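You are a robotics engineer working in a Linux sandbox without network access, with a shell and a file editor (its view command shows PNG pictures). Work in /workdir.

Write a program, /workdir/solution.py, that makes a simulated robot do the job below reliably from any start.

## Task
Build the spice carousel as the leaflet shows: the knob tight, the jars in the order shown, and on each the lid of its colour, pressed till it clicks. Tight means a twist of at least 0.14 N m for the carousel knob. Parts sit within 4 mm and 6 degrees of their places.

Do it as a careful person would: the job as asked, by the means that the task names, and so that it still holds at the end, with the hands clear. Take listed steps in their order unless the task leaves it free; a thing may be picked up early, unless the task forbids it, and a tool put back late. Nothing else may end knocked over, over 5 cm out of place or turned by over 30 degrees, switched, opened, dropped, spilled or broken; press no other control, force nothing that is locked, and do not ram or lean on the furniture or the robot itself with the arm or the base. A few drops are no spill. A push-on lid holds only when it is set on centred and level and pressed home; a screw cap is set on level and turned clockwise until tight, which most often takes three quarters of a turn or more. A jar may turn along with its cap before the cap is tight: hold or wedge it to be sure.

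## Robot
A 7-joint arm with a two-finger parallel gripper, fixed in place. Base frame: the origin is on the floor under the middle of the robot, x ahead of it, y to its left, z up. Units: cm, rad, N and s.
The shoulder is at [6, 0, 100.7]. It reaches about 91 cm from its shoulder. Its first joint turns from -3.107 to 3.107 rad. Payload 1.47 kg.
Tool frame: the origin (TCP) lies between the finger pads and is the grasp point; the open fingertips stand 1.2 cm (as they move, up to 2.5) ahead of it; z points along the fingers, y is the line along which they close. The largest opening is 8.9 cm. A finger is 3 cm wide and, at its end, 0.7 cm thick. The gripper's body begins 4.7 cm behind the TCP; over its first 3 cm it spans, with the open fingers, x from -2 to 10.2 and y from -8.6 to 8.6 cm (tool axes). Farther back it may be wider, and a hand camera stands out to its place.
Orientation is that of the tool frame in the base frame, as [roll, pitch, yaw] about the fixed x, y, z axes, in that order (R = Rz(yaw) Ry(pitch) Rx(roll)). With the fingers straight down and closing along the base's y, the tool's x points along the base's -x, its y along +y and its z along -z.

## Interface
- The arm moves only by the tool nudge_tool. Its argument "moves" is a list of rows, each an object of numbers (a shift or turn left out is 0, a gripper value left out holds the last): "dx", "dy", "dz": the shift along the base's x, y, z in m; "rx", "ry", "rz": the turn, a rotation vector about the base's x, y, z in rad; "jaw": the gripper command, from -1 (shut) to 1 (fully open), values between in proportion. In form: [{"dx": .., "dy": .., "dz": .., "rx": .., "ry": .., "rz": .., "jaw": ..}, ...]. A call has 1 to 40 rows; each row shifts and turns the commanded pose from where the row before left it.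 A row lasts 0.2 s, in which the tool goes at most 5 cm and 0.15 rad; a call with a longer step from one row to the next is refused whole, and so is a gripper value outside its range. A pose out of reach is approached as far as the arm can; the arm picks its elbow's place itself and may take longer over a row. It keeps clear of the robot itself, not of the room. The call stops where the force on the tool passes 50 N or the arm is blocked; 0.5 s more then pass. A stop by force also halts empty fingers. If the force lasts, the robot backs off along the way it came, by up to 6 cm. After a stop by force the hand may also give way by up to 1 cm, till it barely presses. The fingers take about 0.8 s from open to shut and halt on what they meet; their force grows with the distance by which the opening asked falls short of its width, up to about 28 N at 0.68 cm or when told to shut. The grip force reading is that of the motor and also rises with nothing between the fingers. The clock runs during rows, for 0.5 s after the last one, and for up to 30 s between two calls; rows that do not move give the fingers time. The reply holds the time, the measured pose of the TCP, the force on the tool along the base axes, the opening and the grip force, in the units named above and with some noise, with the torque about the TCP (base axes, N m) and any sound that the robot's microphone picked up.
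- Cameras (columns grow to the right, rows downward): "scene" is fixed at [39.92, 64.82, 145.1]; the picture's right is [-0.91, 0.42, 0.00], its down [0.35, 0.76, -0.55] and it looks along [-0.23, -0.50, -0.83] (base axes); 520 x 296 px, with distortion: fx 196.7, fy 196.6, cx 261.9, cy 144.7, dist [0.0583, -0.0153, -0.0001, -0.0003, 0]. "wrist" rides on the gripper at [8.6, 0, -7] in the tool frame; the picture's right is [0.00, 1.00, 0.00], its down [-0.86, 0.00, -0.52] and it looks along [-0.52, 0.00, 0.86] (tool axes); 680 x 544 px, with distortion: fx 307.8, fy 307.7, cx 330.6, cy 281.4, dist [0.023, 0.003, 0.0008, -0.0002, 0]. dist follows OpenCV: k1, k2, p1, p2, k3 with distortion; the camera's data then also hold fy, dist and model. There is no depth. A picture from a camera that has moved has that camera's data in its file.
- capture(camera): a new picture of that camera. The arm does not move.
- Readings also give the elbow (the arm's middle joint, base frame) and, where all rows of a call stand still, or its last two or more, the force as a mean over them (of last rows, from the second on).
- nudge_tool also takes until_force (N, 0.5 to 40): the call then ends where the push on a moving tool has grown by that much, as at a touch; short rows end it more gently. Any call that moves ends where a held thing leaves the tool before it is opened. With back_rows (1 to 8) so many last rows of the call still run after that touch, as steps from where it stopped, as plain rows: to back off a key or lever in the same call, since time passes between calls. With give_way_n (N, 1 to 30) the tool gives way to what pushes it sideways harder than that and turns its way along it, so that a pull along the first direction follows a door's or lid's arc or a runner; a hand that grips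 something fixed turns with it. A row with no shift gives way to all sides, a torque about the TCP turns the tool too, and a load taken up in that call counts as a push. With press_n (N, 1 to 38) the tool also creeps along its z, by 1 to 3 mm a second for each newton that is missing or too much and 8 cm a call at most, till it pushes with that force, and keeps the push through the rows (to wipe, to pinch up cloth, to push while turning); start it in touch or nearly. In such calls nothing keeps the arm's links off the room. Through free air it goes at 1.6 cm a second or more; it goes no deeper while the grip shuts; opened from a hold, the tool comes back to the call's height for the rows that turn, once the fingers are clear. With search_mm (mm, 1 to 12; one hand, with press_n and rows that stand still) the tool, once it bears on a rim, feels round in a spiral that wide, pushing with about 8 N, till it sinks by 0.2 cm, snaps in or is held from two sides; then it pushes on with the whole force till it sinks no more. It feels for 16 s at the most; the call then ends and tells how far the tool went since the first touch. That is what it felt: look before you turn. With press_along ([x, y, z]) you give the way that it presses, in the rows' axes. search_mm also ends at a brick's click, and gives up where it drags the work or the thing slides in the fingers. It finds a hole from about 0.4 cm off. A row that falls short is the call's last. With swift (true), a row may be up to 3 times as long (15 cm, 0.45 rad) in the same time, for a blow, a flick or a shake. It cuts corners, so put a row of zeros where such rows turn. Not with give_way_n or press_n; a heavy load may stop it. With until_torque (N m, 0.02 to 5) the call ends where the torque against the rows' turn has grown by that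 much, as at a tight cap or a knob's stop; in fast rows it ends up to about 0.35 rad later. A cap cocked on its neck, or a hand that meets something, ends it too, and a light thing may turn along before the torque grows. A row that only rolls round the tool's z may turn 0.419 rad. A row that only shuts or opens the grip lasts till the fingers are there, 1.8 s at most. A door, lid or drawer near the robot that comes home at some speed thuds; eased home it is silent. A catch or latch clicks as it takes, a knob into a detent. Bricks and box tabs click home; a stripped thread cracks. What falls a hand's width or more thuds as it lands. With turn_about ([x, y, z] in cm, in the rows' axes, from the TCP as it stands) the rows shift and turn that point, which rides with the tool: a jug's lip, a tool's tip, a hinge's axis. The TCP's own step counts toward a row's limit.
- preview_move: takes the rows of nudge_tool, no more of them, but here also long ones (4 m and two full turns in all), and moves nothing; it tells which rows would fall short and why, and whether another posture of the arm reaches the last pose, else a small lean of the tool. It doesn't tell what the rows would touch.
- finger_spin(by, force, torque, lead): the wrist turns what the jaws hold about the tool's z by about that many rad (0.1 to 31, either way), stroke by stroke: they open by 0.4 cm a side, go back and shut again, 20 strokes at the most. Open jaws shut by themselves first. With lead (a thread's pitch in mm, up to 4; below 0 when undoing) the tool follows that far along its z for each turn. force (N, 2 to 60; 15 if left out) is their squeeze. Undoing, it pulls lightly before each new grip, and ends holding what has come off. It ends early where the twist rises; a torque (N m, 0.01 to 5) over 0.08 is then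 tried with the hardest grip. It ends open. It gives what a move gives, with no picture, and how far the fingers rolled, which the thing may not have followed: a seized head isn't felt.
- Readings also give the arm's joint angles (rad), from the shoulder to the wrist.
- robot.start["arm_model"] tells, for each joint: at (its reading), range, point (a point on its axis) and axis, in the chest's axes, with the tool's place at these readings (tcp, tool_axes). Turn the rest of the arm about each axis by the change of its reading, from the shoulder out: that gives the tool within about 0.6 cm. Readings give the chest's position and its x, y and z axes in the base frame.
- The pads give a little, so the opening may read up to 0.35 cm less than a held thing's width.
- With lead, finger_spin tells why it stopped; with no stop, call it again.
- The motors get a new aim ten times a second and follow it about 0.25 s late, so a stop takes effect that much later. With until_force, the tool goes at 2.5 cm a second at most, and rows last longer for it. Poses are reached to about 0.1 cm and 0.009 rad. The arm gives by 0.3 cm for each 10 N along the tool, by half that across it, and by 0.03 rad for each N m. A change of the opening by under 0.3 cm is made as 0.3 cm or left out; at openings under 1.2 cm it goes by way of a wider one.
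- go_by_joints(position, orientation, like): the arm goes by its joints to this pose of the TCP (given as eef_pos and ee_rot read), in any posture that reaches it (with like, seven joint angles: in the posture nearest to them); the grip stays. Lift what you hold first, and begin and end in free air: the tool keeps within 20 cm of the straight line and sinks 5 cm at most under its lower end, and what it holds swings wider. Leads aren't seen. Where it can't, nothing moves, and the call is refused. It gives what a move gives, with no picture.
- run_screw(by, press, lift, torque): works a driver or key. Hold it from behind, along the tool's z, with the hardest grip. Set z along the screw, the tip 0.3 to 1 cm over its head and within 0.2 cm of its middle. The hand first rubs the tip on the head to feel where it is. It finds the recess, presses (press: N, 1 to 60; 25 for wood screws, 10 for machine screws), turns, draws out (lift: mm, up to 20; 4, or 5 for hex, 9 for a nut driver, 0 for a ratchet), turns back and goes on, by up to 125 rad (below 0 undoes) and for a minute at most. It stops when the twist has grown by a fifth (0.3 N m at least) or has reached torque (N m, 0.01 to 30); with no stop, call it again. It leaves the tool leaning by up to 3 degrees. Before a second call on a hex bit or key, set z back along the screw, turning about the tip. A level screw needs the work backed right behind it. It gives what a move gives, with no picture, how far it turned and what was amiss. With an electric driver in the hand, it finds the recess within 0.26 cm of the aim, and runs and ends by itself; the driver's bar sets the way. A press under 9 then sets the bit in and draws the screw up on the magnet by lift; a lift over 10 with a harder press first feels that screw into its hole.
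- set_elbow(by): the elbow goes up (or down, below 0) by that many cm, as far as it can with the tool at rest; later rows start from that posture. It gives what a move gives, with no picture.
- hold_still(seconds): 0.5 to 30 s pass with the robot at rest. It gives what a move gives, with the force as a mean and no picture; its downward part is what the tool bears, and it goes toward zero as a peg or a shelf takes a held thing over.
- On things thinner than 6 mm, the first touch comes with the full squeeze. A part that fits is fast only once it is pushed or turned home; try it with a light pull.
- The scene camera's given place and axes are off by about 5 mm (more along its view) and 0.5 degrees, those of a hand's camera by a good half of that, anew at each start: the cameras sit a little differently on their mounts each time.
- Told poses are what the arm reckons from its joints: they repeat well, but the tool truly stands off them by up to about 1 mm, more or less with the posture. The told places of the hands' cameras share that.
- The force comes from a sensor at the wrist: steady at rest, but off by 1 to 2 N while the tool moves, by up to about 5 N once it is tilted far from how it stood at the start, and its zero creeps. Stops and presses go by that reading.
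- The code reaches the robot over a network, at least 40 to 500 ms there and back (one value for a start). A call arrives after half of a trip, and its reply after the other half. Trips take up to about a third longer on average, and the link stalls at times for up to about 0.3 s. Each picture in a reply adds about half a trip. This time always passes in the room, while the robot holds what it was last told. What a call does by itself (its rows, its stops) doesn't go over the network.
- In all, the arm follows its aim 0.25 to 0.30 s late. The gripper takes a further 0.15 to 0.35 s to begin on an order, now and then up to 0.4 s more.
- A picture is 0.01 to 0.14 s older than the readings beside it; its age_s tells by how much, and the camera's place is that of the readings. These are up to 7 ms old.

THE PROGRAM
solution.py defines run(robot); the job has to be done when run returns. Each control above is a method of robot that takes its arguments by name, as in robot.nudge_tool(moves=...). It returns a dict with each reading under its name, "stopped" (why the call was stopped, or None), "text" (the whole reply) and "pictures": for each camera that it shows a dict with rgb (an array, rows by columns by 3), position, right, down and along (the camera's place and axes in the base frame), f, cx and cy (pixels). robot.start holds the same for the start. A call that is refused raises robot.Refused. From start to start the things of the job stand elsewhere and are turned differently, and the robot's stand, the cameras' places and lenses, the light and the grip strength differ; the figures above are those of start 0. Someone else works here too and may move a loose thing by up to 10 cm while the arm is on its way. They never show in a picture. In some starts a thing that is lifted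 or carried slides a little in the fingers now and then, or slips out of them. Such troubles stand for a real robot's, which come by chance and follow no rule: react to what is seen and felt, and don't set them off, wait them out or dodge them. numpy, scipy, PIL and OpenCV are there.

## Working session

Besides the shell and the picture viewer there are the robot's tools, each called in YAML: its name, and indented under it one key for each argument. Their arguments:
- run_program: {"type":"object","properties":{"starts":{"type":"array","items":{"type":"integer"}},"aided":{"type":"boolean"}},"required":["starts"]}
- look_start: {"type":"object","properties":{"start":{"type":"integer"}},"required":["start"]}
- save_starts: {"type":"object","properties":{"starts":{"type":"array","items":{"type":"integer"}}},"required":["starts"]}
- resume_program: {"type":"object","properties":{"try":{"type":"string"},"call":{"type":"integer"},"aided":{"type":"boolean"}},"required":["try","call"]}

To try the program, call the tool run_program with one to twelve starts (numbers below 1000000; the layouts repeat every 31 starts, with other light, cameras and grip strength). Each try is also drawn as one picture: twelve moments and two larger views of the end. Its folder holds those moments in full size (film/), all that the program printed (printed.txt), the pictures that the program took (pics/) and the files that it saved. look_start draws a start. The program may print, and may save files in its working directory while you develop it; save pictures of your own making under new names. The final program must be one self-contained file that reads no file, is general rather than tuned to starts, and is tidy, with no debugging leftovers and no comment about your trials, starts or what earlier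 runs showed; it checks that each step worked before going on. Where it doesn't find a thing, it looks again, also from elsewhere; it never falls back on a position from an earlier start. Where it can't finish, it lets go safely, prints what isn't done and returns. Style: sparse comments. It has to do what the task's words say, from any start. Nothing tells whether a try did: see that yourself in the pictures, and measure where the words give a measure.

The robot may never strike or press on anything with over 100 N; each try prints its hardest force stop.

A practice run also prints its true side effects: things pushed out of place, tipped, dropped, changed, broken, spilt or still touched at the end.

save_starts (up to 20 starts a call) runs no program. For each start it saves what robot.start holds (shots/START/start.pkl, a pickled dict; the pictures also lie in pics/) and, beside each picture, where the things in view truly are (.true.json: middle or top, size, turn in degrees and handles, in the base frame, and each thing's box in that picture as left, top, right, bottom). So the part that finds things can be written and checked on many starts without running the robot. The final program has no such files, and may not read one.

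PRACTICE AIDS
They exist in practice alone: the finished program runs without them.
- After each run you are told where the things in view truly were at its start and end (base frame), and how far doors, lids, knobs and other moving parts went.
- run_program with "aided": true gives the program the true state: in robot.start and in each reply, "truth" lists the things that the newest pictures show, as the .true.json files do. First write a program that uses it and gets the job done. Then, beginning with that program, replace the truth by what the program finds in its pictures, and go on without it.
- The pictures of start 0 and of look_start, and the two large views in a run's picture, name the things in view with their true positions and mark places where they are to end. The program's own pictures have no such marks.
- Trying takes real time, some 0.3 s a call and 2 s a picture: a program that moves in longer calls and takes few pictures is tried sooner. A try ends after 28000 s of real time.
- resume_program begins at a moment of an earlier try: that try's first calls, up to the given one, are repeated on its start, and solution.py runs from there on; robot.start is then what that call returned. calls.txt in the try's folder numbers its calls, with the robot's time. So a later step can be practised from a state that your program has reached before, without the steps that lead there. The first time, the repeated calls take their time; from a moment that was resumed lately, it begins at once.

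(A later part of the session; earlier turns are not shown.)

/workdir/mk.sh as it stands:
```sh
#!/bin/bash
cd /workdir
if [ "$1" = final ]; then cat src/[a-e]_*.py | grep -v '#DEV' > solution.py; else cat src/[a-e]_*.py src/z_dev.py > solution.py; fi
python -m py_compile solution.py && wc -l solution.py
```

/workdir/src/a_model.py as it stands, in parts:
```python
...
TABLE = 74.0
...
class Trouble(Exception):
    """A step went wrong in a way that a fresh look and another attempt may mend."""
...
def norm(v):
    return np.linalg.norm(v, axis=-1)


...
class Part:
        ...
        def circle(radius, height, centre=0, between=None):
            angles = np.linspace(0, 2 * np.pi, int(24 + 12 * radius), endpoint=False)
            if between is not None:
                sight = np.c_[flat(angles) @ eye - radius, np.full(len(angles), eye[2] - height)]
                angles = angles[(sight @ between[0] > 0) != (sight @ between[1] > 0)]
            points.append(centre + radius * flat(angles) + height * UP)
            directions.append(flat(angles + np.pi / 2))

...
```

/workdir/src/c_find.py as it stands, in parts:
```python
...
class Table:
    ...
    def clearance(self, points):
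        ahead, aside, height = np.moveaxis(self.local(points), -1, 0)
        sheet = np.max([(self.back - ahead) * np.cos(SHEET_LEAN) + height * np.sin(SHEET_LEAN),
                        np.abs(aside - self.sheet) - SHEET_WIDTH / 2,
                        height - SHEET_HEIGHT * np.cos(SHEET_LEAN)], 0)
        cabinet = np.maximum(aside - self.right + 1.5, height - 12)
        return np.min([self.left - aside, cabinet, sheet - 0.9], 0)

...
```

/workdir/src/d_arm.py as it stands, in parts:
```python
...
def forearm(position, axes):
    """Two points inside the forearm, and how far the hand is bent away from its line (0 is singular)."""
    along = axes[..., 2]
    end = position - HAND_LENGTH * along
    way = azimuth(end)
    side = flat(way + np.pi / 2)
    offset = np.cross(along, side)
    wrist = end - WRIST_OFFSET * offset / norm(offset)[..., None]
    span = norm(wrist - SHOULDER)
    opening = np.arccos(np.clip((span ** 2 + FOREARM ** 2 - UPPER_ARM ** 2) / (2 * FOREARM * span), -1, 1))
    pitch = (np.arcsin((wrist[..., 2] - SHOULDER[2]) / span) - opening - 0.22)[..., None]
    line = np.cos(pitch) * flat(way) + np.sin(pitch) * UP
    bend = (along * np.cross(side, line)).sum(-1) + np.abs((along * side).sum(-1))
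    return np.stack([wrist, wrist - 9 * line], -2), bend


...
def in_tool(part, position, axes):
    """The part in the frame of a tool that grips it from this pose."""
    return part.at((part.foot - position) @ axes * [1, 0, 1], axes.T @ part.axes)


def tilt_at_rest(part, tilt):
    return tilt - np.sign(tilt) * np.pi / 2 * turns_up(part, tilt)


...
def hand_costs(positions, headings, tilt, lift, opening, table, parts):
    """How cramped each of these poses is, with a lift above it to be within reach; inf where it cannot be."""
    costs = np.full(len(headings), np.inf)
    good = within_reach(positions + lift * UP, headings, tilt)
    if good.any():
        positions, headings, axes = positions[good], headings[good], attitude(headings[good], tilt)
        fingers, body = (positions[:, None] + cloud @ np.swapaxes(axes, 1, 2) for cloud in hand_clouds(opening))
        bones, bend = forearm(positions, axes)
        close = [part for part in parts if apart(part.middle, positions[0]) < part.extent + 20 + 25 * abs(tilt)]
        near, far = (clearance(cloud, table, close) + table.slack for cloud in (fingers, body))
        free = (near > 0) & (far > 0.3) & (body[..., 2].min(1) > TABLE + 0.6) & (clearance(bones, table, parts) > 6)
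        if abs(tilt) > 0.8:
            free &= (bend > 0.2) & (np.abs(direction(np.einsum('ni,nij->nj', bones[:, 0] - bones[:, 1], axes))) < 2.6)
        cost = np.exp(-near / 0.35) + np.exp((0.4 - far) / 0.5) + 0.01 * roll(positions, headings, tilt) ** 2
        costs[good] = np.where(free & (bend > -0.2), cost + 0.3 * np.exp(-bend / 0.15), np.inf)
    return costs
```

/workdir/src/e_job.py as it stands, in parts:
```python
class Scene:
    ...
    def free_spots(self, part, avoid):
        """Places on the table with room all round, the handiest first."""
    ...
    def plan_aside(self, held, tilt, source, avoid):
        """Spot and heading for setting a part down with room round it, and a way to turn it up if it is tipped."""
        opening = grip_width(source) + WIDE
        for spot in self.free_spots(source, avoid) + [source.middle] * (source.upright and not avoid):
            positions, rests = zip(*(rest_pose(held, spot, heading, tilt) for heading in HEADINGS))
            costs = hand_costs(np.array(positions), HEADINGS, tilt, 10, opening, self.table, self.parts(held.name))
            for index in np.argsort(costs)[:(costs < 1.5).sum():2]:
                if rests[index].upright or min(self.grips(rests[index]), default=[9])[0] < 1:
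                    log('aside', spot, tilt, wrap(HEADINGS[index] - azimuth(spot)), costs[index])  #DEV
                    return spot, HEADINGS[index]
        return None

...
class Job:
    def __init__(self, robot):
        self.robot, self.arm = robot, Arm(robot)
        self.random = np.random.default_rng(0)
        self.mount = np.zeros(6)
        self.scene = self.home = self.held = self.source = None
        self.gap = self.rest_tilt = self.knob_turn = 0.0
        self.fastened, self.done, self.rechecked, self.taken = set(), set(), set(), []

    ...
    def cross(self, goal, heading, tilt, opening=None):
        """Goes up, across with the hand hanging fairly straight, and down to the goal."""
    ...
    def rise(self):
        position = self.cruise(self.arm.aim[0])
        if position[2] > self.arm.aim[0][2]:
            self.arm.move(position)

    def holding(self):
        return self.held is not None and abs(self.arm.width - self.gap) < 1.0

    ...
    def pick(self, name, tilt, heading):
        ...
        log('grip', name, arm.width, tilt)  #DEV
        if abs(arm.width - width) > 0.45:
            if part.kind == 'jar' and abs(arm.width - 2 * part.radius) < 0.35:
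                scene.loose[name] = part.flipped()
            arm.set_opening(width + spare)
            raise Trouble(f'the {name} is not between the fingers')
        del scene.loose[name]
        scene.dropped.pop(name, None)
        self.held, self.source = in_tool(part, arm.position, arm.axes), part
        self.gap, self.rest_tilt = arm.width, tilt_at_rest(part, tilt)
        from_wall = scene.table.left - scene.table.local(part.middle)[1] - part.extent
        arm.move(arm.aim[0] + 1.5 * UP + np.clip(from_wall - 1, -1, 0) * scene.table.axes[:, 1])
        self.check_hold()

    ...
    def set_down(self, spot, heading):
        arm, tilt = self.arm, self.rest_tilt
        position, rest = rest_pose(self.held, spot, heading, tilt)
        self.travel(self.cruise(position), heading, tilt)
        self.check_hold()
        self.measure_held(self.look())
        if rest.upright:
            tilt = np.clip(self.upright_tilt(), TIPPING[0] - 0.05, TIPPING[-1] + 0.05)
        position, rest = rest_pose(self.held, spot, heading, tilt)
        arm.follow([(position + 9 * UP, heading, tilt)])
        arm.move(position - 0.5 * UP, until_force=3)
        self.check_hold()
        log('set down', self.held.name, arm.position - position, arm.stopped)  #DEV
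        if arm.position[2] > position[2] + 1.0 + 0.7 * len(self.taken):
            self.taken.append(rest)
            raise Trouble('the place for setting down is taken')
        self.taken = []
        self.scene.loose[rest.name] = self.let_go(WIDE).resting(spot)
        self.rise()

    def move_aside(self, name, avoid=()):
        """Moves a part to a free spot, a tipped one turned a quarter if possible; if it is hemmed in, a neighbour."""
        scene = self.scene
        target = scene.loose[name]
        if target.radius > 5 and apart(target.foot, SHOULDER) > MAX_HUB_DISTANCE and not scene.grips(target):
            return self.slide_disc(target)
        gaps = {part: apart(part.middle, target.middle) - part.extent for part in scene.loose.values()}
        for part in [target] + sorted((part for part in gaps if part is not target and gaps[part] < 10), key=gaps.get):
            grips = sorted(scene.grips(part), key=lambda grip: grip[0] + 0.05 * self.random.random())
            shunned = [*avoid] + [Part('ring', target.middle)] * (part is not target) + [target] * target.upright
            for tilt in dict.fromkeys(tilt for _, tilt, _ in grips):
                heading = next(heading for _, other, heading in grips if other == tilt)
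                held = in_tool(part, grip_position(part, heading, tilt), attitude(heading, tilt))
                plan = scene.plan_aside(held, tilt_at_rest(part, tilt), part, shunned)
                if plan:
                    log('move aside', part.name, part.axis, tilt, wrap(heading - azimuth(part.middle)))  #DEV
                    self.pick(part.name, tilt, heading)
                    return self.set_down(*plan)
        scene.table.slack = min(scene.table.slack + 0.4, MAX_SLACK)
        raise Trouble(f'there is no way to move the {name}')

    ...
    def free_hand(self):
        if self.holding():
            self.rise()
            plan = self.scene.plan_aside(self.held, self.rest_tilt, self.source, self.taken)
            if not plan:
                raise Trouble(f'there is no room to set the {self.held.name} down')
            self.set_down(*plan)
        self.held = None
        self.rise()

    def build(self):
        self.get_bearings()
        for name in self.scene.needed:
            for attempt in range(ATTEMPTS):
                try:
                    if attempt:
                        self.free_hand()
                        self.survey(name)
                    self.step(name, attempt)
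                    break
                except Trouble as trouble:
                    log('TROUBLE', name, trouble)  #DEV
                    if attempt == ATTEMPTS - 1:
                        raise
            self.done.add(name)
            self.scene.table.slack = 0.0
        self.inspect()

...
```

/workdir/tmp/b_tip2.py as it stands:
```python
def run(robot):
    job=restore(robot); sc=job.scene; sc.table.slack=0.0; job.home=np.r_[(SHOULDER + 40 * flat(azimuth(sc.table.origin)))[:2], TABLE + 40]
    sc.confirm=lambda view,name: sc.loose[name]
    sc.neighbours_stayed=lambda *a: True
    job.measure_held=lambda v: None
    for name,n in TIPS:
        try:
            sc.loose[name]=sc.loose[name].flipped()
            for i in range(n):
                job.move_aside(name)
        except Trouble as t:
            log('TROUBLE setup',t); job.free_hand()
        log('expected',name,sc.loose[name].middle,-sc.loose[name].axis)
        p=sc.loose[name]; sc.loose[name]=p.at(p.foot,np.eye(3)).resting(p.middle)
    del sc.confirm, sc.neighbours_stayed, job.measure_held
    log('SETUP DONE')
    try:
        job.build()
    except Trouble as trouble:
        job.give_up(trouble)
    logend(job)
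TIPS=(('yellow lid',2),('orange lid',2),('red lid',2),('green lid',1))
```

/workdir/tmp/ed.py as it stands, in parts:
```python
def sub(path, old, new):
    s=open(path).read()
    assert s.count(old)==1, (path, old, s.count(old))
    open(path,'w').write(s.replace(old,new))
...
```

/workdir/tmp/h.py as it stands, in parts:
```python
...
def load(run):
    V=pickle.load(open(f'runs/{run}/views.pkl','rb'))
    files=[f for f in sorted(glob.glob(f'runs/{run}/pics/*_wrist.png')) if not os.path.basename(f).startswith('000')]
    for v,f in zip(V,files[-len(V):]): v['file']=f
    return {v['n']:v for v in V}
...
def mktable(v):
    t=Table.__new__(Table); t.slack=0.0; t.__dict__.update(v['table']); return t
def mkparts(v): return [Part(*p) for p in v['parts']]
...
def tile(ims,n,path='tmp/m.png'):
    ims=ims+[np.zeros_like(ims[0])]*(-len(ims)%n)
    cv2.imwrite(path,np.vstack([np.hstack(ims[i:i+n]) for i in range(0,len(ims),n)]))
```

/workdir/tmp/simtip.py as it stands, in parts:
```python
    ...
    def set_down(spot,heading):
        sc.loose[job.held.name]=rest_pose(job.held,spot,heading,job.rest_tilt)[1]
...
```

```bash
cd /workdir; cat > tmp/fk.py <<'E'
import pickle,glob
import numpy as np
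from scipy.spatial.transform import Rotation
_st=pickle.load(open(sorted(glob.glob('/workdir/shots/*/start.pkl'))[0],'rb')); _M=_st['arm_model']
def fk(q):
    P=np.array(_M['point'],float); A=np.array(_M['axis'],float); tcp=np.array(_M['tcp'],float); T=np.array(_M['tool_axes'],float).T
    for i in range(7):
        R=Rotation.from_rotvec(A[i]/np.linalg.norm(A[i])*(q[i]-_M['at'][i])).as_matrix(); c=P[i].copy()
        P[i+1:]=(P[i+1:]-c)@R.T+c; A[i+1:]=A[i+1:]@R.T; tcp=R@(tcp-c)+c; T=R@T
    o=np.array([0,0,100.7])
    return P+o,A,tcp+o,T
E
cat > tmp/t31.py <<'E'
exec(open('tmp/h.py').read()); exec(open('tmp/fk.py').read())
q=[1.05,1.33,0.05,0.65,0.66,1.88,-2.39]
P,A,tcp,T=fk(q); print(P,A,tcp,T,sep='\n')
V=load('029_start105'); v=V[max(V)]
parts=mkparts(v); table=mktable(v)
for p in parts: print(p.name,p.foot)
b,bend=forearm(tcp,T); print('model',b,bend, clearance(b[None],table,parts))
for s in (0,4,8,12,16,20,25,30):
    p=P[4]-s*A[4]; print(s,p,clearance(p[None,None],table,parts))
for s in np.linspace(0,1,8):
    p=P[4]+s*(P[3]-P[4]); print(s,p,clearance(p[None,None],table,parts))
E
python tmp/t31.py
```

```text
[[  6.     0.   100.7 ]
 [  6.     0.   100.7 ]
 [ 20.16  24.68 107.68]
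 [ 20.55  25.89 102.59]
 [ 37.09  56.18  96.09]
 [ 37.09  56.18  96.09]
 [ 30.63  60.14  86.37]]
[[ 0.    0.    1.  ]
 [-0.87  0.5   0.  ]
 [ 0.48  0.84  0.24]
 [-0.87  0.49  0.05]
 [ 0.43  0.81 -0.4 ]
 [-0.55  0.58  0.6 ]
 [-0.82 -0.21 -0.54]]
[18.42 57.02 78.27]
[[-0.51 -0.27 -0.82]
 [-0.17  0.96 -0.21]
 [ 0.84  0.04 -0.54]]
base [37.12 46.5  74.  ]
turntable [37.12 46.5  75.8 ]
ring [37.12 46.5  79.8 ]
sleeve [37.12 46.5  82.8 ]
knob [37.12 46.5  87.5 ]
red jar [41.92 43.02 76.6 ]
black jar [36.49 40.62 76.6 ]
blue jar [31.73 44.06 76.6 ]
orange jar [32.32 49.93 76.6 ]
green jar [37.7  52.34 76.6 ]
yellow jar [42.55 49.   76.6 ]
red lid [42.3  23.62 74.  ]
green lid [40.85 33.84 74.  ]
black lid [46.91 57.65 74.  ]
blue lid [44.45 10.07 74.  ]
yellow lid [52.19 29.91 74.  ]
orange lid [16.75 55.65 95.39]
model [[36.1  57.48 97.09]
 [32.08 49.81 99.54]] 1.299027825527804 [9.22]
0 [37.09 56.18 96.09] [7.88]
4 [35.37 52.94 97.68] [6.98]
8 [33.65 49.7  99.27] [16.53]
12 [ 31.93  46.45 100.86] [16.25]
16 [ 30.21  43.21 102.45] [16.69]
20 [ 28.49  39.97 104.04] [17.82]
25 [ 26.34  35.92 106.02] [37.86]
30 [ 24.19  31.86 108.01] [37.5]
0.0 [37.09 56.18 96.09] [7.88]
0.14285714285714285 [34.73 51.86 97.02] [6.32]
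0.2857142857142857 [32.36 47.53 97.95] [16.14]
0.42857142857142855 [30.   43.2  98.88] [16.54]
0.5714285714285714 [27.64 38.87 99.81] [18.18]
0.7142857142857142 [ 25.28  34.55 100.73] [20.78]
0.8571428571428571 [ 22.91  30.22 101.66] [24.06]
1.0 [ 20.55  25.89 102.59] [27.79]
```

View /workdir/runs/029_start105/film/11_617s.png

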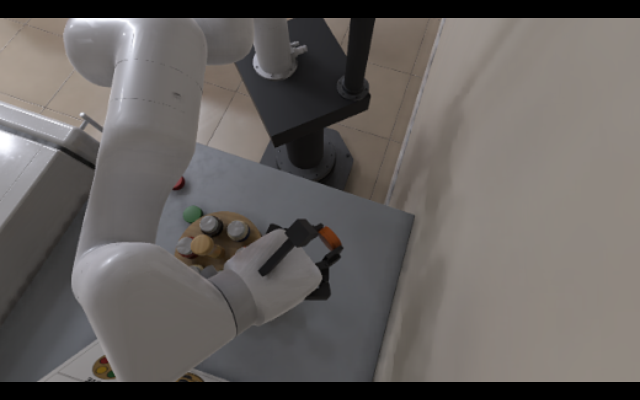

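```bash
cd /workdir; cp -r src tmp/src_v4; cat tmp/ed.py; cat > tmp/e40.py <<'E'
exec(open('/workdir/tmp/ed.py').read())
sub(D,'''"""Two points inside the forearm, and how far the hand is bent away from its line (0 is singular)."""''',
'''"""Two points in the forearm and two in the wrist's housing, and how far the hand is bent (0 is singular)."""''')
sub(D,'''    return np.stack([wrist, wrist - 9 * line], -2), bend''','''    hinge = np.cross(line, along)
    hinge *= 7 / (norm(hinge)[..., None] + 1e-6)
    return np.stack([wrist, wrist - 9 * line, wrist + hinge, wrist - hinge], -2), bend''')
sub(D,'''        free = (near > 0) & (far > 0.3) & (body[..., 2].min(1) > TABLE + 0.6) & (clearance(bones, table, parts) > 6)
        if abs(tilt) > 0.8:
''','''        free = (near > 0) & (far > 0.3) & (body[..., 2].min(1) > TABLE + 0.6)
        free &= clearance(bones[:, :2], table, parts) > 6
        if abs(tilt) > 0.8:
            free &= clearance(bones[:, 2:], table, parts) > 6.5
''')
sub(E,"for spot in self.free_spots(source, avoid) + [source.middle] * (source.upright and not avoid):","for spot in self.free_spots(source, avoid):")
sub(E,'''        self.scene = self.home = self.held = self.source = None
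        self.gap = self.rest_tilt = self.knob_turn = 0.0
''','''        self.scene = self.home = self.held = self.source = self.source_grip = None
        self.gap = self.rest_tilt = self.knob_turn = self.leeway = 0.0
''')
sub(E,'''        self.held, self.source = in_tool(part, arm.position, arm.axes), part
        self.gap, self.rest_tilt = arm.width, tilt_at_rest(part, tilt)
''','''        self.held, self.source, self.source_grip = in_tool(part, arm.position, arm.axes), part, (arm.heading, tilt)
        self.gap, self.rest_tilt, self.leeway = arm.width, tilt_at_rest(part, tilt), 1.0
''')
sub(E,'''        if arm.position[2] > position[2] + 1.0 + 0.7 * len(self.taken):
            self.taken.append(rest)
            raise Trouble('the place for setting down is taken')
        self.taken = []
''','''        if arm.position[2] > position[2] + self.leeway:
            self.taken.append(rest)
            self.leeway += 0.7
            raise Trouble('the place for setting down is taken')
''')
sub(E,"shunned = [*avoid] + [Part('ring', target.middle)] * (part is not target) + [target] * target.upright",
"shunned = [*avoid, *self.taken] + [target] * target.upright\n            shunned += [Part('ring', target.middle)] * (part is not target)")
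sub(E,'''        if self.holding():
            self.rise()
            plan = self.scene.plan_aside(self.held, self.rest_tilt, self.source, self.taken)
            if not plan:
                raise Trouble(f'there is no room to set the {self.held.name} down')
            self.set_down(*plan)
''','''        """Sets down what is held, on a free spot or else just as it was picked up."""
        if self.holding():
            self.rise()
            plan = self.scene.plan_aside(self.held, self.rest_tilt, self.source, self.taken)
            if not plan:
                heading, self.rest_tilt = self.source_grip
                plan = self.source.middle, heading
            self.set_down(*plan)
''')
sub(E,"            self.scene.table.slack = 0.0\n","            self.scene.table.slack, self.taken = 0.0, []\n")
E
python tmp/e40.py; ./mk.sh; cat tmp/simtip.py; python tmp/t31.py | grep -A5 model
```

```text
def sub(path, old, new):
    s=open(path).read()
    assert s.count(old)==1, (path, old, s.count(old))
    open(path,'w').write(s.replace(old,new))
A,B,C,D,E=('/workdir/src/'+n for n in ('a_model.py','b_see.py','c_find.py','d_arm.py','e_job.py'))
1789 solution.py
exec(open('tmp/h.py').read())
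def log(*a): pass
rng=np.random.default_rng(int(sys.argv[1])); N=int(sys.argv[2])
runs=sorted(glob.glob('runs/019_*')+glob.glob('runs/016_start[38]')+glob.glob('runs/016_start15')+glob.glob('runs/016_start20'))
S=[]
for r in runs:
    V=pickle.load(open(r+'/views.pkl','rb')); S.append((r,[v for v in V if v['table'] is not None and len(v['parts'])>15 and not v['held']][0]))
res=[];FH={}
for it in range(N):
    r,v=S[rng.integers(len(S))]
    job=Job.__new__(Job); job.random=np.random.default_rng(0)
    sc=job.scene=Scene(mktable(v),['red','black','blue','orange','green','yellow'])
    for p in mkparts(v): (sc.built if p.kind=='base' else sc.loose)[p.name]=p
    b=sc.built['base']; ex=apart(b.foot,SHOULDER)-68
    if ex>0: sc.built['base']=b.at(b.foot-ex*flat(azimuth(b.foot)))
    names=list(sc.needed); k=rng.choice(np.r_[2,2,3,3,np.arange(4,16)])
    for n in names[:k]:
        p=sc.loose.pop(n); sc.built[n]=p.at(sc.seat(p))
        if n=='knob':
            if r not in FH: sc.choose_holes(); FH[r]=sc.first_hole
            sc.first_hole=FH[r]
    name=names[k]; p=sc.loose.pop(name)
    inv=rng.random()<{'lid':0.6,'knob':0.3,'sleeve':0,'jar':0.05}[p.kind]
    for _ in range(200):
        q=(p.flipped() if inv else p.at(p.foot,turn(UP,rng.uniform(0,7))@turn((0,1,0),np.pi/2))).resting(p.middle+rng.normal(0,6,3))
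        pts=[c for c,_,_ in q.columns()]
        if all(sc.table.room(c)>q.radius and all(apart(c,o.middle)>o.radius+q.radius for o in sc.parts()) for c in pts): break
    sc.loose[name]=q; moves=[]
    def pick(n,tilt,heading):
        part=sc.loose.pop(n); job.held=in_tool(part,grip_position(part,heading,tilt),attitude(heading,tilt)); job.rest_tilt=tilt_at_rest(part,tilt); moves.append((n if n!=name else '*',round(float(tilt),2)))
    def set_down(spot,heading):
        sc.loose[job.held.name]=rest_pose(job.held,spot,heading,job.rest_tilt)[1]
    job.pick,job.set_down=pick,set_down; ok=False; t=time.time()
    try:
        for _ in range(6):
            part=sc.loose[name]
            if part.upright and sc.plan(part,lambda s:0): ok=True; break
            job.move_aside(name)
    except Trouble as e: moves.append(str(e))
    extra=len(moves)-(2 if inv else 1); res.append((ok,extra))
    if not ok or extra>1: print(it,r[9:],name,'inv' if inv else 'lying','d',round(apart(q.middle,SHOULDER)),'loc',sc.table.local(q.middle)[:2].round(),'wall',round(sc.table.left-sc.table.local(q.middle)[1]),'right',round(sc.table.local(q.middle)[1]-sc.table.right),'car',round(apart(q.middle,sc.built['base'].foot)),ok,moves,round(time.time()-t,1),flush=True)
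res=np.array(res); print('ok',res[:,0].mean(),'extra',np.bincount(res[res[:,0]>0,1]))
model [[ 36.1   57.48  97.09]
 [ 32.08  49.81  99.54]
 [ 32.16  61.01 101.68]
 [ 40.04  53.95  92.5 ]] 1.299027825527804 [6.2]
0 [37.09 56.18 96.09] [7.88]
4 [35.37 52.94 97.68] [6.98]
```

```bash
cd /workdir; nproc; sed -i 's/job.random=np.random.default_rng(0)$/job.random=np.random.default_rng(0); job.taken=[]/; s/sc.plan(part,lambda s:0)/sc.plan(part,lambda s:0,np.inf)/' tmp/simtip.py
sed "s#exec(open('tmp/h.py').read())#exec(open('tmp/h.py').read().replace('/workdir/src/','/workdir/tmp/src_v4/'))#" tmp/simtip.py > tmp/simtip_old.py
export OMP_NUM_THREADS=1 OPENBLAS_NUM_THREADS=1
(timeout 500 python tmp/simtip.py 1 80 > tmp/s_new.txt 2>&1 &  timeout 500 python tmp/simtip_old.py 1 80 > tmp/s_old.txt 2>&1; wait); echo NEW; cut -c1-220 tmp/s_new.txt; echo OLD; cut -c1-220 tmp/s_old.txt
```

```text
2
NEW
9 start10 green lid lying d 73 loc [ 11. -11.] wall 48 right 27 car 21 False ['there is no way to move the green lid'] 0.1
11 start27 knob lying d 76 loc [ 7. 11.] wall 27 right 48 car 14 False ['there is no way to move the knob'] 0.0
14 start27 yellow lid inv d 41 loc [-24. -24.] wall 62 right 13 car 32 False [('*', 0.0), ('*', 0.0), ('*', 0.0), ('*', 0.0), ('*', 0.0), ('*', 0.0)] 56.3
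23 start7 orange jar lying d 75 loc [4. 5.] wall 31 right 45 car 12 False ['there is no way to move the orange jar'] 0.0
33 start22 red lid lying d 58 loc [-16.   3.] wall 33 right 42 car 13 False ['there is no way to move the red lid'] 0.1
35 start10 green jar lying d 49 loc [-27.  31.] wall 6 right 69 car 36 False ['there is no way to move the green jar'] 0.0
41 start7 red jar lying d 58 loc [-19.  13.] wall 23 right 53 car 20 True [('blue jar', 0.0), ('*', 0.1), ('*', 0.45)] 2.0
46 start7 red jar lying d 62 loc [-16.  16.] wall 20 right 56 car 21 False [('*', -0.1), ('*', 0.1), ('*', -0.1), ('*', 0.0), ('*', 0.0), ('*', 0.0)] 9.6
52 start27 blue jar lying d 47 loc [-20.   2.] wall 36 right 39 car 17 False [('*', -0.2), ('*', 0.0), ('*', 0.0), ('*', -0.1), ('*', -0.1), ('*', 0.0)] 10.7
53 start3 blue lid lying d 37 loc [-24. -35.] wall 69 right 5 car 35 False [('yellow lid', 0.1), 'there is no way to move the blue lid'] 1.4
70 start27 black jar lying d 61 loc [-15.  19.] wall 18 right 56 car 23 False [('*', 0.1), ('*', 0.0), ('*', -0.1), ('*', 0.0), ('*', 0.0), ('*', -0.1)] 13.0
73 start7 orange lid inv d 43 loc [-23. -17.] wall 53 right 23 car 23 False [('*', 0.0), ('*', 0.0), ('*', 0.0), ('*', 0.0), ('*', 0.0), ('*', 0.0)] 65.2
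ok 0.8625 extra [43 25  1]
OLD
9 start10 green lid lying d 73 loc [ 11. -11.] wall 48 right 27 car 21 False ['there is no way to move the green lid'] 0.1
11 start27 knob lying d 76 loc [ 7. 11.] wall 27 right 48 car 14 False ['there is no way to move the knob'] 0.0
23 start7 orange jar lying d 75 loc [4. 5.] wall 31 right 45 car 12 False ['there is no way to move the orange jar'] 0.0
33 start22 red lid lying d 58 loc [-16.   3.] wall 33 right 42 car 13 False ['there is no way to move the red lid'] 0.1
35 start10 green jar lying d 49 loc [-27.  31.] wall 6 right 69 car 36 False ['there is no way to move the green jar'] 0.0
41 start7 red jar lying d 58 loc [-19.  13.] wall 23 right 53 car 20 True [('blue jar', 0.0), ('*', 0.1), ('*', 0.45)] 1.9
53 start3 blue lid lying d 37 loc [-24. -35.] wall 69 right 5 car 35 False [('yellow lid', 0.1), 'there is no way to move the blue lid'] 1.3
ok 0.925 extra [46 27  1]
```

```bash
cd /workdir; ls runs/029_start105/pics | head; ls runs/028_start105/pics | grep scene | head; cat runs/028_start105/pics/000_scene.json; cat > tmp/t32.py <<'E'
exec(open('tmp/h.py').read()); exec(open('tmp/fk.py').read())
import json
cam=json.load(open('runs/028_start105/pics/000_scene.json'))
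print(cam.keys())
E
python tmp/t32.py; grep -n "^[0-9]*   \. 5[0-9][0-9]\." runs/029_start105/log.txt | sed -n 1,12p | cut -c1-170; python -c "
from PIL import Image; print(Image.open('runs/029_start105/film/11_617s.png').size)"
```

```text
194_wrist.json
194_wrist.png
196_wrist.json
196_wrist.png
198_wrist.json
198_wrist.png
204_wrist.json
204_wrist.png
210_wrist.json
210_wrist.png
000_scene.json
000_scene.png
004_scene.json
004_scene.png
{"position": [21.95, 64.89, 145.06], "right": [-0.9046, 0.4263, 0.0], "down": [0.4026, 0.8543, -0.3288], "along": [-0.1402, -0.2975, -0.9444], "f": 246.1, "cx": 261.9, "cy": 144.7, "fy": 246.0, "dist": [0.0583, -0.0153, -0.0001, -0.0003, 0], "model": "radial", "age_s": 0.061}dict_keys(['position', 'right', 'down', 'along', 'f', 'cx', 'cy', 'fy', 'dist', 'model', 'age_s'])
1:0   . 510.30 [42.63 49.13 95.29] e 0 F [0.1 0.  0.2] w 4.08 q [ 0.95  0.61 -0.06  1.22  0.09  1.42  0.49] {'taken': ''}
4:1   . 515.10 [47.9  17.13 95.47] e [0.1  0.01 0.09] F [0.1 0.6 0. ] w 5.80 q [ 0.59  0.38 -0.13  1.58 -0.12  1.69 -0.32] 
5:3   . 522.10 [47.76 17.18 80.51] e [-0.04  0.06  0.01] F [0.1 0.4 0.1] w 5.80 q [ 0.61  0.56 -0.16  1.76 -0.08  1.33 -0.29] 
6:5   . 524.50 [47.79 17.06 76.96] e [-0.01 -0.06 -0.04] F [0.2 0.6 0.1] w 5.80 q [ 0.6   0.62 -0.15  1.78 -0.09  1.25 -0.29] 
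7:6   . 526.40 [47.78 17.08 76.93] e [-0.02 -0.04 -0.07] F [0.  0.4 0.2] w 4.16 q [ 0.6   0.62 -0.15  1.78 -0.09  1.25 -0.29] 
9:7   . 527.20 [47.75 17.05 78.42] e [-0.05 -0.07 -0.08] F [-0.1  0.3 -0.1] w 4.16 q [ 0.6   0.59 -0.15  1.78 -0.09  1.28 -0.29] 
10:8   . 535.10 [52.02 32.02 95.95] e [ 0.1   0.04 -0.1 ] F [ 1.1  1.2 -0.5] w 4.16 q [ 1.06  1.02 -0.34  0.79 -0.54  2.02  2.15] 
11:10   . 536.80 [52.04 32.05 85.55] e [ 0.12  0.07 -0.09] F [1.3 1.5 0.1] w 4.16 q [ 1.06  1.1  -0.31  0.92 -0.49  1.85  2.29] 
12:11   . 541.40 [51.99 32.   76.55] e [0.07 0.02 0.41] F [1.2 0.9 0.7] w 4.16 q [ 1.03  1.27 -0.29  0.86 -0.45  1.77  2.36] {'stopped': 'stopped in row 3: the force on t
14:12   . 543.50 [51.99 31.99 76.66] e [ 0.   -0.01  0.11] F [ 1.3  1.3 -0.3] w 5.84 q [ 1.03  1.27 -0.29  0.86 -0.45  1.77  2.36] 
15:13   . 545.40 [52.01 32.04 95.06] e [ 0.02  0.04 -0.05] F [ 1.3  1.3 -0.9] w 5.84 q [ 1.07  1.01 -0.36  0.84 -0.52  1.98  2.16] 
18:14   . 549.10 [52.48 27.98 95.16] e [ 0.03 -0.02  0.05] F [-0.4  0.   0.1] w 5.84 q [ 0.5   0.18 -0.17  1.97  0.76  1.01  1.35] 
(640, 400)
```

```bash
cd /workdir; cat > tmp/t32.py <<'E'
exec(open('tmp/h.py').read()); exec(open('tmp/fk.py').read())
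import json
cam=json.load(open('runs/028_start105/pics/000_scene.json'))
def proj(p):
    d=p-np.array(cam['position']); x,y,z=d@cam['right'],d@cam['down'],d@cam['along']; x/=z;y/=z; r=x*x+y*y; k=1+.0583*r-.0153*r*r
    return np.array([cam['f']*x*k+cam['cx'],cam['f']*y*k+cam['cy']])*640/520+[0,18]
ims=[]
for f,q in (('11_617s',[0.99,1.08,0.14,0.64,0.69,2.06,-2.22]),('10_535s',[1.06,1.02,-0.34,0.79,-0.54,2.02,2.15])):
    im=cv2.imread(f'runs/029_start105/film/{f}.png'); P,A,tcp,T=fk(q)
    for s in range(-12,13,2):
        cv2.circle(im,tuple(proj(P[5]+s*A[5]).astype(int)),3,(0,0,255) if s>0 else (255,0,0) if s<0 else (0,255,0),-1)
    for s in range(2,36,2): cv2.circle(im,tuple(proj(P[4]-s*A[4]).astype(int)),2,(0,255,255),-1)
    for p in (P[2],P[3],P[6],tcp): cv2.circle(im,tuple(proj(p).astype(int)),4,(255,0,255),-1)
    ims.append(im); print(A[5],np.cross(A[4],T[:,2]))
tile(ims,2)
E
python tmp/t32.py
```

```text
[-0.55  0.42  0.72] [-0.49  0.37  0.64]
[-0.59  0.35 -0.73] [-0.53  0.32 -0.65]
```

View /workdir/tmp/m.png

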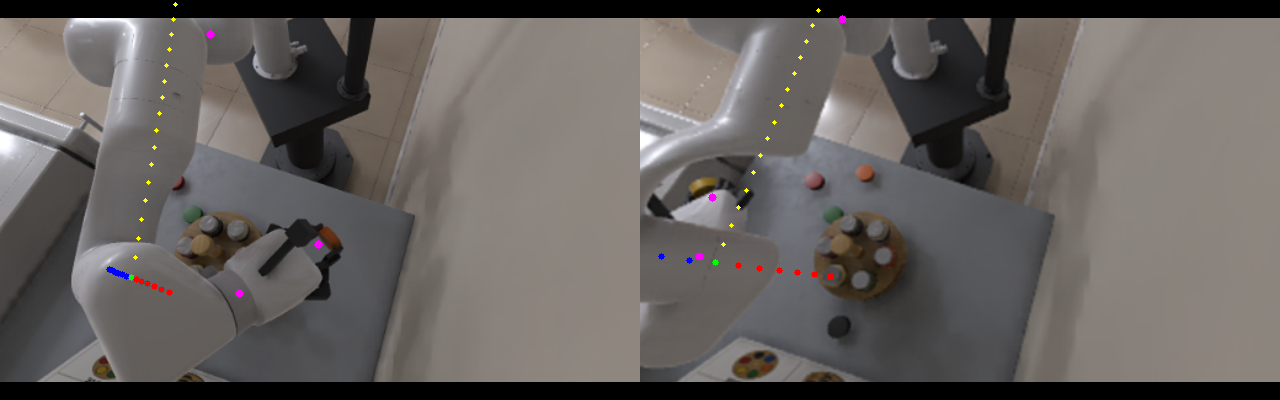

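```bash
cd /workdir; cat > tmp/e41.py <<'E'
exec(open('/workdir/tmp/ed.py').read())
sub(D,'''"""Two points in the forearm and two in the wrist's housing, and how far the hand is bent (0 is singular)."""''',
'''"""Two points in the forearm and two in its side bracket, and how far the hand is bent (0 is singular)."""''')
sub(D,'''    hinge = np.cross(line, along)
    hinge *= 7 / (norm(hinge)[..., None] + 1e-6)
    return np.stack([wrist, wrist - 9 * line, wrist + hinge, wrist - hinge], -2), bend''','''    hinge = np.cross(along, line)
    bracket = wrist + 6 * hinge / (norm(hinge)[..., None] + 1e-6)
    return np.stack([wrist, wrist - 9 * line, bracket, bracket - 7 * line], -2), bend''')
sub(D,"clearance(bones[:, 2:], table, parts) > 6.5","clearance(bones[:, 2:], table, parts) > 6")
E
python tmp/e41.py; ./mk.sh;  python tmp/t31.py | grep -A3 model
export OMP_NUM_THREADS=1 OPENBLAS_NUM_THREADS=1
timeout 500 python tmp/simtip.py 1 80 > tmp/s_new.txt 2>&1; cut -c1-220 tmp/s_new.txt
```

```text
1789 solution.py
model [[36.1  57.48 97.09]
 [32.08 49.81 99.54]
 [39.48 54.46 93.16]
 [36.35 48.49 95.06]] 1.299027825527804 [4.36]
9 start10 green lid lying d 73 loc [ 11. -11.] wall 48 right 27 car 21 False ['there is no way to move the green lid'] 0.1
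11 start27 knob lying d 76 loc [ 7. 11.] wall 27 right 48 car 14 False ['there is no way to move the knob'] 0.0
14 start27 yellow lid inv d 41 loc [-24. -24.] wall 62 right 13 car 32 False [('*', 0.0), ('*', 0.0), ('*', 0.0), ('*', 0.0), ('*', 0.0), ('*', 0.0)] 61.7
23 start7 orange jar lying d 75 loc [4. 5.] wall 31 right 45 car 12 False ['there is no way to move the orange jar'] 0.0
33 start22 red lid lying d 58 loc [-16.   3.] wall 33 right 42 car 13 False ['there is no way to move the red lid'] 0.1
35 start10 green jar lying d 49 loc [-27.  31.] wall 6 right 69 car 36 False ['there is no way to move the green jar'] 0.0
41 start7 red jar lying d 58 loc [-19.  13.] wall 23 right 53 car 20 True [('blue jar', 0.0), ('*', 0.1), ('*', 0.45)] 2.1
53 start3 blue lid lying d 37 loc [-24. -35.] wall 69 right 5 car 35 False [('yellow lid', 0.1), 'there is no way to move the blue lid'] 1.5
73 start7 orange lid inv d 43 loc [-23. -17.] wall 53 right 23 car 23 False [('*', 0.0), ('*', 0.0), ('*', 0.0), ('*', 0.0), ('*', 0.0), ('*', 0.0)] 71.1
ok 0.9 extra [44 27  1]
```

```bash
cd /workdir; ./mk.sh; python tmp/mkresume.py 028_start105 164 tmp/b_tip2.py; tail -5 solution.py | cut -c1-100
```

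```text
1789 solution.py
        job.build()
    except Trouble as trouble:
        job.give_up(trouble)
    logend(job)
TIPS=(('yellow lid',2),('orange lid',2),('red lid',2),('green lid',1))
```

resume_program:
  try: "028_start105"
  call: 163

```text
start 105: the program ran to its end; ended at 1559 s after 401 calls; force stops 0; side effects: none; picture: runs/030_start105/film.png
truly, at the start (base frame, cm): carousel base middle [37.0, 46.6, 81.3], turned -135.0 degrees; bamboo turntable middle [23.3, 66.9, 76.0], turned -144.0 degrees; bamboo jar ring middle [58.1, 36.9, 75.5], turned -44.0 degrees; steel sleeve middle [29.4, 36.5, 76.3], turned 43.0 degrees; red spice jar middle [12.1, 44.5, 77.5], turned 87.0 degrees; yellow spice jar middle [16.6, 39.0, 77.5], turned -32.0 degrees; green spice jar middle [5.7, 59.6, 77.5], turned -34.0 degrees; orange spice jar middle [8.9, 51.3, 77.5], turned -34.0 degrees; blue spice jar middle [24.9, 32.0, 77.5], turned -101.0 degrees; black spice jar middle [18.3, 49.5, 77.5], turned -46.0 degrees; carousel knob middle [24.6, 44.2, 75.6], turned 132.0 degrees; red jar lid middle [42.3, 23.8, 74.8], turned 4.0 degrees; yellow jar lid middle [47.3, 16.9, 74.8], turned -4.0 degrees; green jar lid middle [40.8, 33.9, 74.8], turned -110.0 degrees; orange jar lid middle [30.5, 27.0, 74.8], turned -140.0 degrees; blue jar lid middle [44.4, 10.3, 74.8], turned 51.0 degrees
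truly, at the end (base frame, cm): bamboo turntable middle [37.1, 46.7, 77.8], turned -142.0 degrees; bamboo jar ring middle [37.1, 46.7, 81.3], turned -34.0 degrees; steel sleeve middle [37.1, 46.7, 85.1], turned 44.0 degrees; red spice jar middle [41.9, 43.2, 80.1], turned 80.0 degrees; yellow spice jar middle [42.4, 49.2, 80.1], turned -33.0 degrees; green spice jar middle [37.3, 52.5, 80.1], turned 54.0 degrees; orange spice jar middle [32.2, 50.1, 80.1], turned -23.0 degrees; blue spice jar middle [31.7, 44.2, 80.1], turned -100.0 degrees; black spice jar middle [36.5, 40.8, 80.1], turned -48.0 degrees; carousel knob middle [37.0, 46.6, 89.1], turned 67.0 degrees; red jar lid middle [41.9, 43.2, 83.3], turned 18.0 degrees; yellow jar lid middle [42.4, 49.2, 83.3], turned 11.0 degrees; green jar lid middle [37.3, 52.5, 83.3], turned 75.0 degrees; orange jar lid middle [32.2, 50.1, 83.3], turned -74.0 degrees; blue jar lid middle [31.7, 44.2, 83.3], turned 128.0 degrees; black jar lid middle [36.5, 40.8, 83.3], turned 18.0 degrees
done; 16; real; 470; cpu; 137; 97 TROUBLE red lid the red lid lies the other way round; 128 TROUBLE red lid something near the red lid has moved; 221 TROUBLE orange lid the orange lid lies the other way round; 283 TROUBLE green lid the green lid is not where it was; 332 TROUBLE yellow lid the yellow lid lies the other way round
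```

```bash
cd /workdir; grep -v '^[0-9]*   \.' runs/030_start105/log.txt | grep -v "carousel\|held\|lowered\|seated\|pressed" | cut -c1-230 | sed -n 1,140p; grep -c leant runs/030_start105/log.txt
```

```text
0 aside [52.19 29.91 74.  ] -1.04 1.13 0.36
0 move aside yellow lid [-0. -0. -1.] 0.53 -2.74
6 grip yellow lid 4.16 0.53
11 set down yellow lid [ 0.02 -0.1  -0.1 ] stopped in row 3: the force on the tool changed by as much as was asked; the commanded pose now lies on the row's line, as far along as the tool got
13 aside [52.19 29.91 74.  ] -0.96 1.13 0.25
13 move aside yellow lid [ 0.13 -0.99  0.  ] 0.61 1.13
19 grip yellow lid 4.20 0.61
24 set down yellow lid [-0.05  0.03 -0.04] stopped in row 3: the force on the tool changed by as much as was asked; the commanded pose now lies on the row's line, as far along as the tool got
26 expected yellow lid [52.19 29.91 74.85] [-0.  0. -1.]
26 aside [10.8  54.26 74.  ] -0.96 -1.09 0.06
26 move aside orange lid [-0. -0. -1.] 0.61 -2.01
32 grip orange lid 4.16 0.61
37 set down orange lid [-0.09 -0.08 -0.14] stopped in row 3: the force on the tool changed by as much as was asked; the commanded pose now lies on the row's line, as far along as the tool got
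39 aside [32.   64.89 74.  ] -1.12 2.21 0.30
39 move aside orange lid [-0.92 -0.38 -0.  ] 0.45 -1.09
45 grip orange lid 4.16 0.45
50 set down orange lid [ 0.18  0.1  -0.1 ] stopped in row 3: the force on the tool changed by as much as was asked; the commanded pose now lies on the row's line, as far along as the tool got
52 expected orange lid [32.   64.89 74.85] [ 0. -0. -1.]
52 aside [10.8  54.26 74.  ] -0.96 -1.09 0.06
52 move aside red lid [-0. -0. -1.] 0.61 2.43
52 elbow 14.68 [ -7.29  23.1  113.9 ]
53 elbow after [  4.1   21.18 121.5 ] t: 658.5
eef_pos: [31.17, 64.78, 95.19]
ee_rot: [3.138, -1.128, 0.264]
ft_force: [1.3, 0.6, -0.4]
ft_torque: [-0.01, 0.01, -0.02]
width: 5.76
grip_for
59 grip red lid 4.16 0.61
65 set down red lid [-0.04  0.03 -0.  ] stopped in row 3: the force on the tool changed by as much as was asked; the commanded pose now lies on the row's line, as far along as the tool got
67 aside [60.68 29.92 74.  ] -1.12 1.46 0.84
67 move aside red lid [-0.92 -0.38  0.  ] 0.45 -1.09
73 grip red lid 4.16 0.45
79 set down red lid [ 0.04 -0.16  0.  ] stopped in row 3: the force on the tool changed by as much as was asked; the commanded pose now lies on the row's line, as far along as the tool got
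81 expected red lid [60.68 29.92 74.85] [ 0. -0. -1.]
81 aside [56.43 36.28 74.  ] -0.96 1.34 0.71
81 move aside green lid [-0. -0. -1.] 0.61 1.32
81 elbow 7.10 [ 18.81  24.99 110.71]
82 elbow after [ 20.79  23.1  112.19] t: 741.7
eef_pos: [60.37, 30.72, 95.06]
ee_rot: [3.135, -1.124, -1.169]
ft_force: [1.9, 1.5, -0.2]
ft_torque: [-0.15, 0.1, -0.32]
width: 5.84
grip_for
88 grip green lid 4.16 0.61
93 set down green lid [-0.08  0.01  0.06] stopped in row 3: the force on the tool changed by as much as was asked; the commanded pose now lies on the row's line, as far along as the tool got
95 expected green lid [56.43 36.28 76.1 ] [-0.38  0.92 -0.  ]
95 SETUP DONE
95 plan red lid 0.16 tilt 0.10 -2.20 2.00 0.02 0.10
97 confirm red lid [ 0.05 -0.15] 0.61 57 colour 0.05
97   face red lid 1.00 1.06
97 TROUBLE red lid the red lid lies the other way round
105 stock 6 of 6 blue lid[44.4 10.1] black lid[46.9 57.7] orange lid[32.2 65. ] red lid[60.8 29.7][ 0.  0. -1.] yellow lid[51.8 30.2] green lid[56.4 36.2]
113 stock 6 of 6 blue lid[44.4 10.1] orange lid[32.2 65. ] black lid[46.9 57.7] red lid[60.8 29.7][ 0.  0. -1.] yellow lid[52.2 29.9] green lid[56.5 35.8]
113 aside [43.72 21.42 74.  ] 0.61 2.76 0.01
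113 move aside red lid [ 0.  0. -1.] -0.96 1.60
115 confirm red lid [-0.14  0.19] 0.88 49 colour 0.05
115   face red lid -1.00 0.88
117 confirm red lid [-0.03 -0.04] 0.88 49 colour 0.05
117   face red lid -1.00 1.12
119 grip red lid 4.20 -0.96
124 set down red lid [ 0.03  0.01 -0.05] stopped in row 3: the force on the tool changed by as much as was asked; the commanded pose now lies on the row's line, as far along as the tool got
126 aside [ 6.56 54.26 74.  ] -1.12 -1.30 0.06
126 move aside red lid [-0.99 -0.13 -0.  ] 0.45 -0.38
128 confirm red lid [-0.08 -0.45] 0.80 57 colour 0.04
128   face red lid 1.00 0.09
128 neighbour green lid
128 TROUBLE red lid something near the red lid has moved
136   option red lid [43.81 20.8  76.1 ] [-0.99 -0.16  0.  ] 0.67 211 0.04
136   option red lid [43.84 20.81 76.1 ] [0.99 0.16 0.  ] 0.66 213 0.04
136   option red lid [43.81 20.8  76.1 ] [-0.99 -0.16 -0.  ] 0.67 211 0.04
136   option red lid [43.81 20.8  76.1 ] [-0.99 -0.16  0.  ] 0.67 211 0.04
136   option red lid [43.84 20.81 76.1 ] [0.99 0.16 0.  ] 0.66 213 0.04
136   option red lid [43.81 20.8  76.1 ] [-0.99 -0.16 -0.  ] 0.67 211 0.04
136   option red lid [43.81 20.8  76.1 ] [-0.99 -0.16  0.  ] 0.67 211 0.04
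136   option red lid [43.84 20.81 76.1 ] [0.99 0.16 0.  ] 0.66 213 0.04
136   option red lid [43.84 20.81 76.1 ] [ 0.99  0.16 -0.  ] 0.66 213 0.04
136   option red lid [43.81 20.8  76.1 ] [-0.99 -0.16  0.  ] 0.66 211 0.04
136   option red lid [43.84 20.8  76.1 ] [0.99 0.16 0.  ] 0.66 213 0.04
136   option red lid [43.81 20.79 76.1 ] [-0.99 -0.16 -0.  ] 0.67 211 0.04
136   face red lid 1.00 0.19
136   face red lid 1.00 0.20
136 stock 6 of 6 blue lid[44.5 10.1] black lid[46.9 57.6] orange lid[32.2 65. ] yellow lid[51.8 30.2] green lid[56.4 36.1] red lid[43.8 20.8][-0.99 -0.16  0.  ]
144   option red lid [43.8  20.81 76.1 ] [-0.99 -0.15  0.  ] 0.66 435 0.04
144   option red lid [43.83 20.82 76.1 ] [0.99 0.15 0.  ] 0.66 436 0.04
144   option red lid [43.8  20.81 76.1 ] [-0.99 -0.15 -0.  ] 0.66 435 0.04
144   option red lid [43.8  20.82 76.1 ] [-0.99 -0.15  0.  ] 0.66 435 0.04
144   option red lid [43.83 20.82 76.1 ] [0.99 0.15 0.  ] 0.66 436 0.04
144   option red lid [43.83 20.82 76.1 ] [ 0.99  0.15 -0.  ] 0.66 436 0.04
144   option red lid [43.81 20.78 76.1 ] [-0.99 -0.15 -0.  ] 0.66 434 0.04
144   option red lid [43.84 20.79 76.1 ] [ 0.99  0.15 -0.  ] 0.65 436 0.04
144   option red lid [43.84 20.77 76.1 ] [0.99 0.15 0.  ] 0.64 436 0.04
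144   face red lid 1.00 0.18
144   face red lid 1.00 0.20
144   face red lid 1.00 0.27
144 stock 6 of 6 blue lid[44.4 10.1] black lid[46.9 57.6] orange lid[32.2 65. ] yellow lid[51.9 30.3] green lid[56.4 36. ] red lid[43.8 20.8][-0.99 -0.15  0.  ]
144 aside [43.72 21.42 74.  ] 0.10 2.76 0.01
144 move aside red lid [-0.99 -0.15  0.  ] 0.10 2.79
146 confirm red lid [0.03 0.04] 0.79 58 colour 0.05
146   face red lid -1.00 0.78
148 confirm red lid [-0.06  0.02] 0.87 58 colour 0.10
148   face red lid -1.00 0.82
150 grip red lid 4.12 0.10
155 set down red lid [ 0.09 -0.01  0.04] stopped in row 3: the force on the tool changed by as much as was asked; the commanded pose now lies on the row's line, as far along as the tool got
157 aside [62.8  29.93 74.  ] -1.12 1.48 0.51
157 move aside red lid [-0.99 -0.13  0.  ] 0.45 -0.39
159 confirm red lid [-0.04  0.02] 0.79 55 colour 0.04
159   face red lid 1.00 0.08
161 confirm red lid [0. 0.] 0.84 57 colour 0.05
161   face red lid 1.00 -0.01
163 grip red lid 4.12 0.45
169 set down red lid [ 0.2  -0.15  0.13] stopped in row 3: the force on the tool changed by as much as was asked; the commanded pose now lies on the row's line, as far along as the tool got
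171 plan red lid 0.17 tilt 0.10 -2.06 2.00 0.02 0.09
173 confirm red lid [ 0.12 -0.21] 0.75 57 colour 0.06
175 confirm red lid [ 0.03 -0.05] 0.69 57 colour 0.15
177 grip red lid 4.20 0.10
187 plan black lid 0.20 tilt -0.15 2.71 -3.02 0.05 0.11
189 confirm black lid [-0.   -0.03] 0.54 57 colour 0.08
191 confirm black lid [-0.06 -0.03] 0.65 57 colour 0.23
193 grip black lid 4.16 -0.15
203 plan blue lid 0.22 tilt 0.15 -1.56 -1.04 0.03 0.13
205 confirm blue lid [-0.01  0.13] 0.65 57 colour 0.07
207 confirm blue lid [-0.02  0.01] 0.71 56 colour 0.31
209 grip blue lid 4.16 0.15
219 plan orange lid 0.14 tilt 0.10 -2.24 -2.14 0.01 0.12
221 confirm orange lid [ 0.02 -0.14] 0.70 57 colour 0.07
221   face orange lid 1.00 0.98
221 TROUBLE orange lid the orange lid lies the other way round
229 stock 3 of 3 orange lid[32.2 65. ][ 0.  0. -1.] yellow lid[51.8 30.3] green lid[56.5 36.1]
237 stock 3 of 3 orange lid[32.2 65. ][ 0.  0. -1.] yellow lid[52.2 29.9] green lid[56.4 35.9]
237 aside [22.46 59.58 74.  ] 0.53 -1.04 0.04
237 move aside orange lid [ 0.  0. -1.] -1.04 2.35
239 confirm orange lid [-0.12 -0.15] 0.89 57 colour 0.05
239   face orange lid -1.00 0.97
241 confirm orange lid [ 0.01 -0.03] 0.87 57 colour 0.03
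241   face orange lid -1.00 1.08
243 grip orange lid 4.16 -1.04
248 set down orange lid [-0.16  0.11  0.1 ] stopped in row 3: the force on the tool changed by as much as was asked; the commanded pose now lies on the row's line, as far along as the tool got
250 aside [30.94 63.83 74.  ] -1.12 2.21 0.30
1
```

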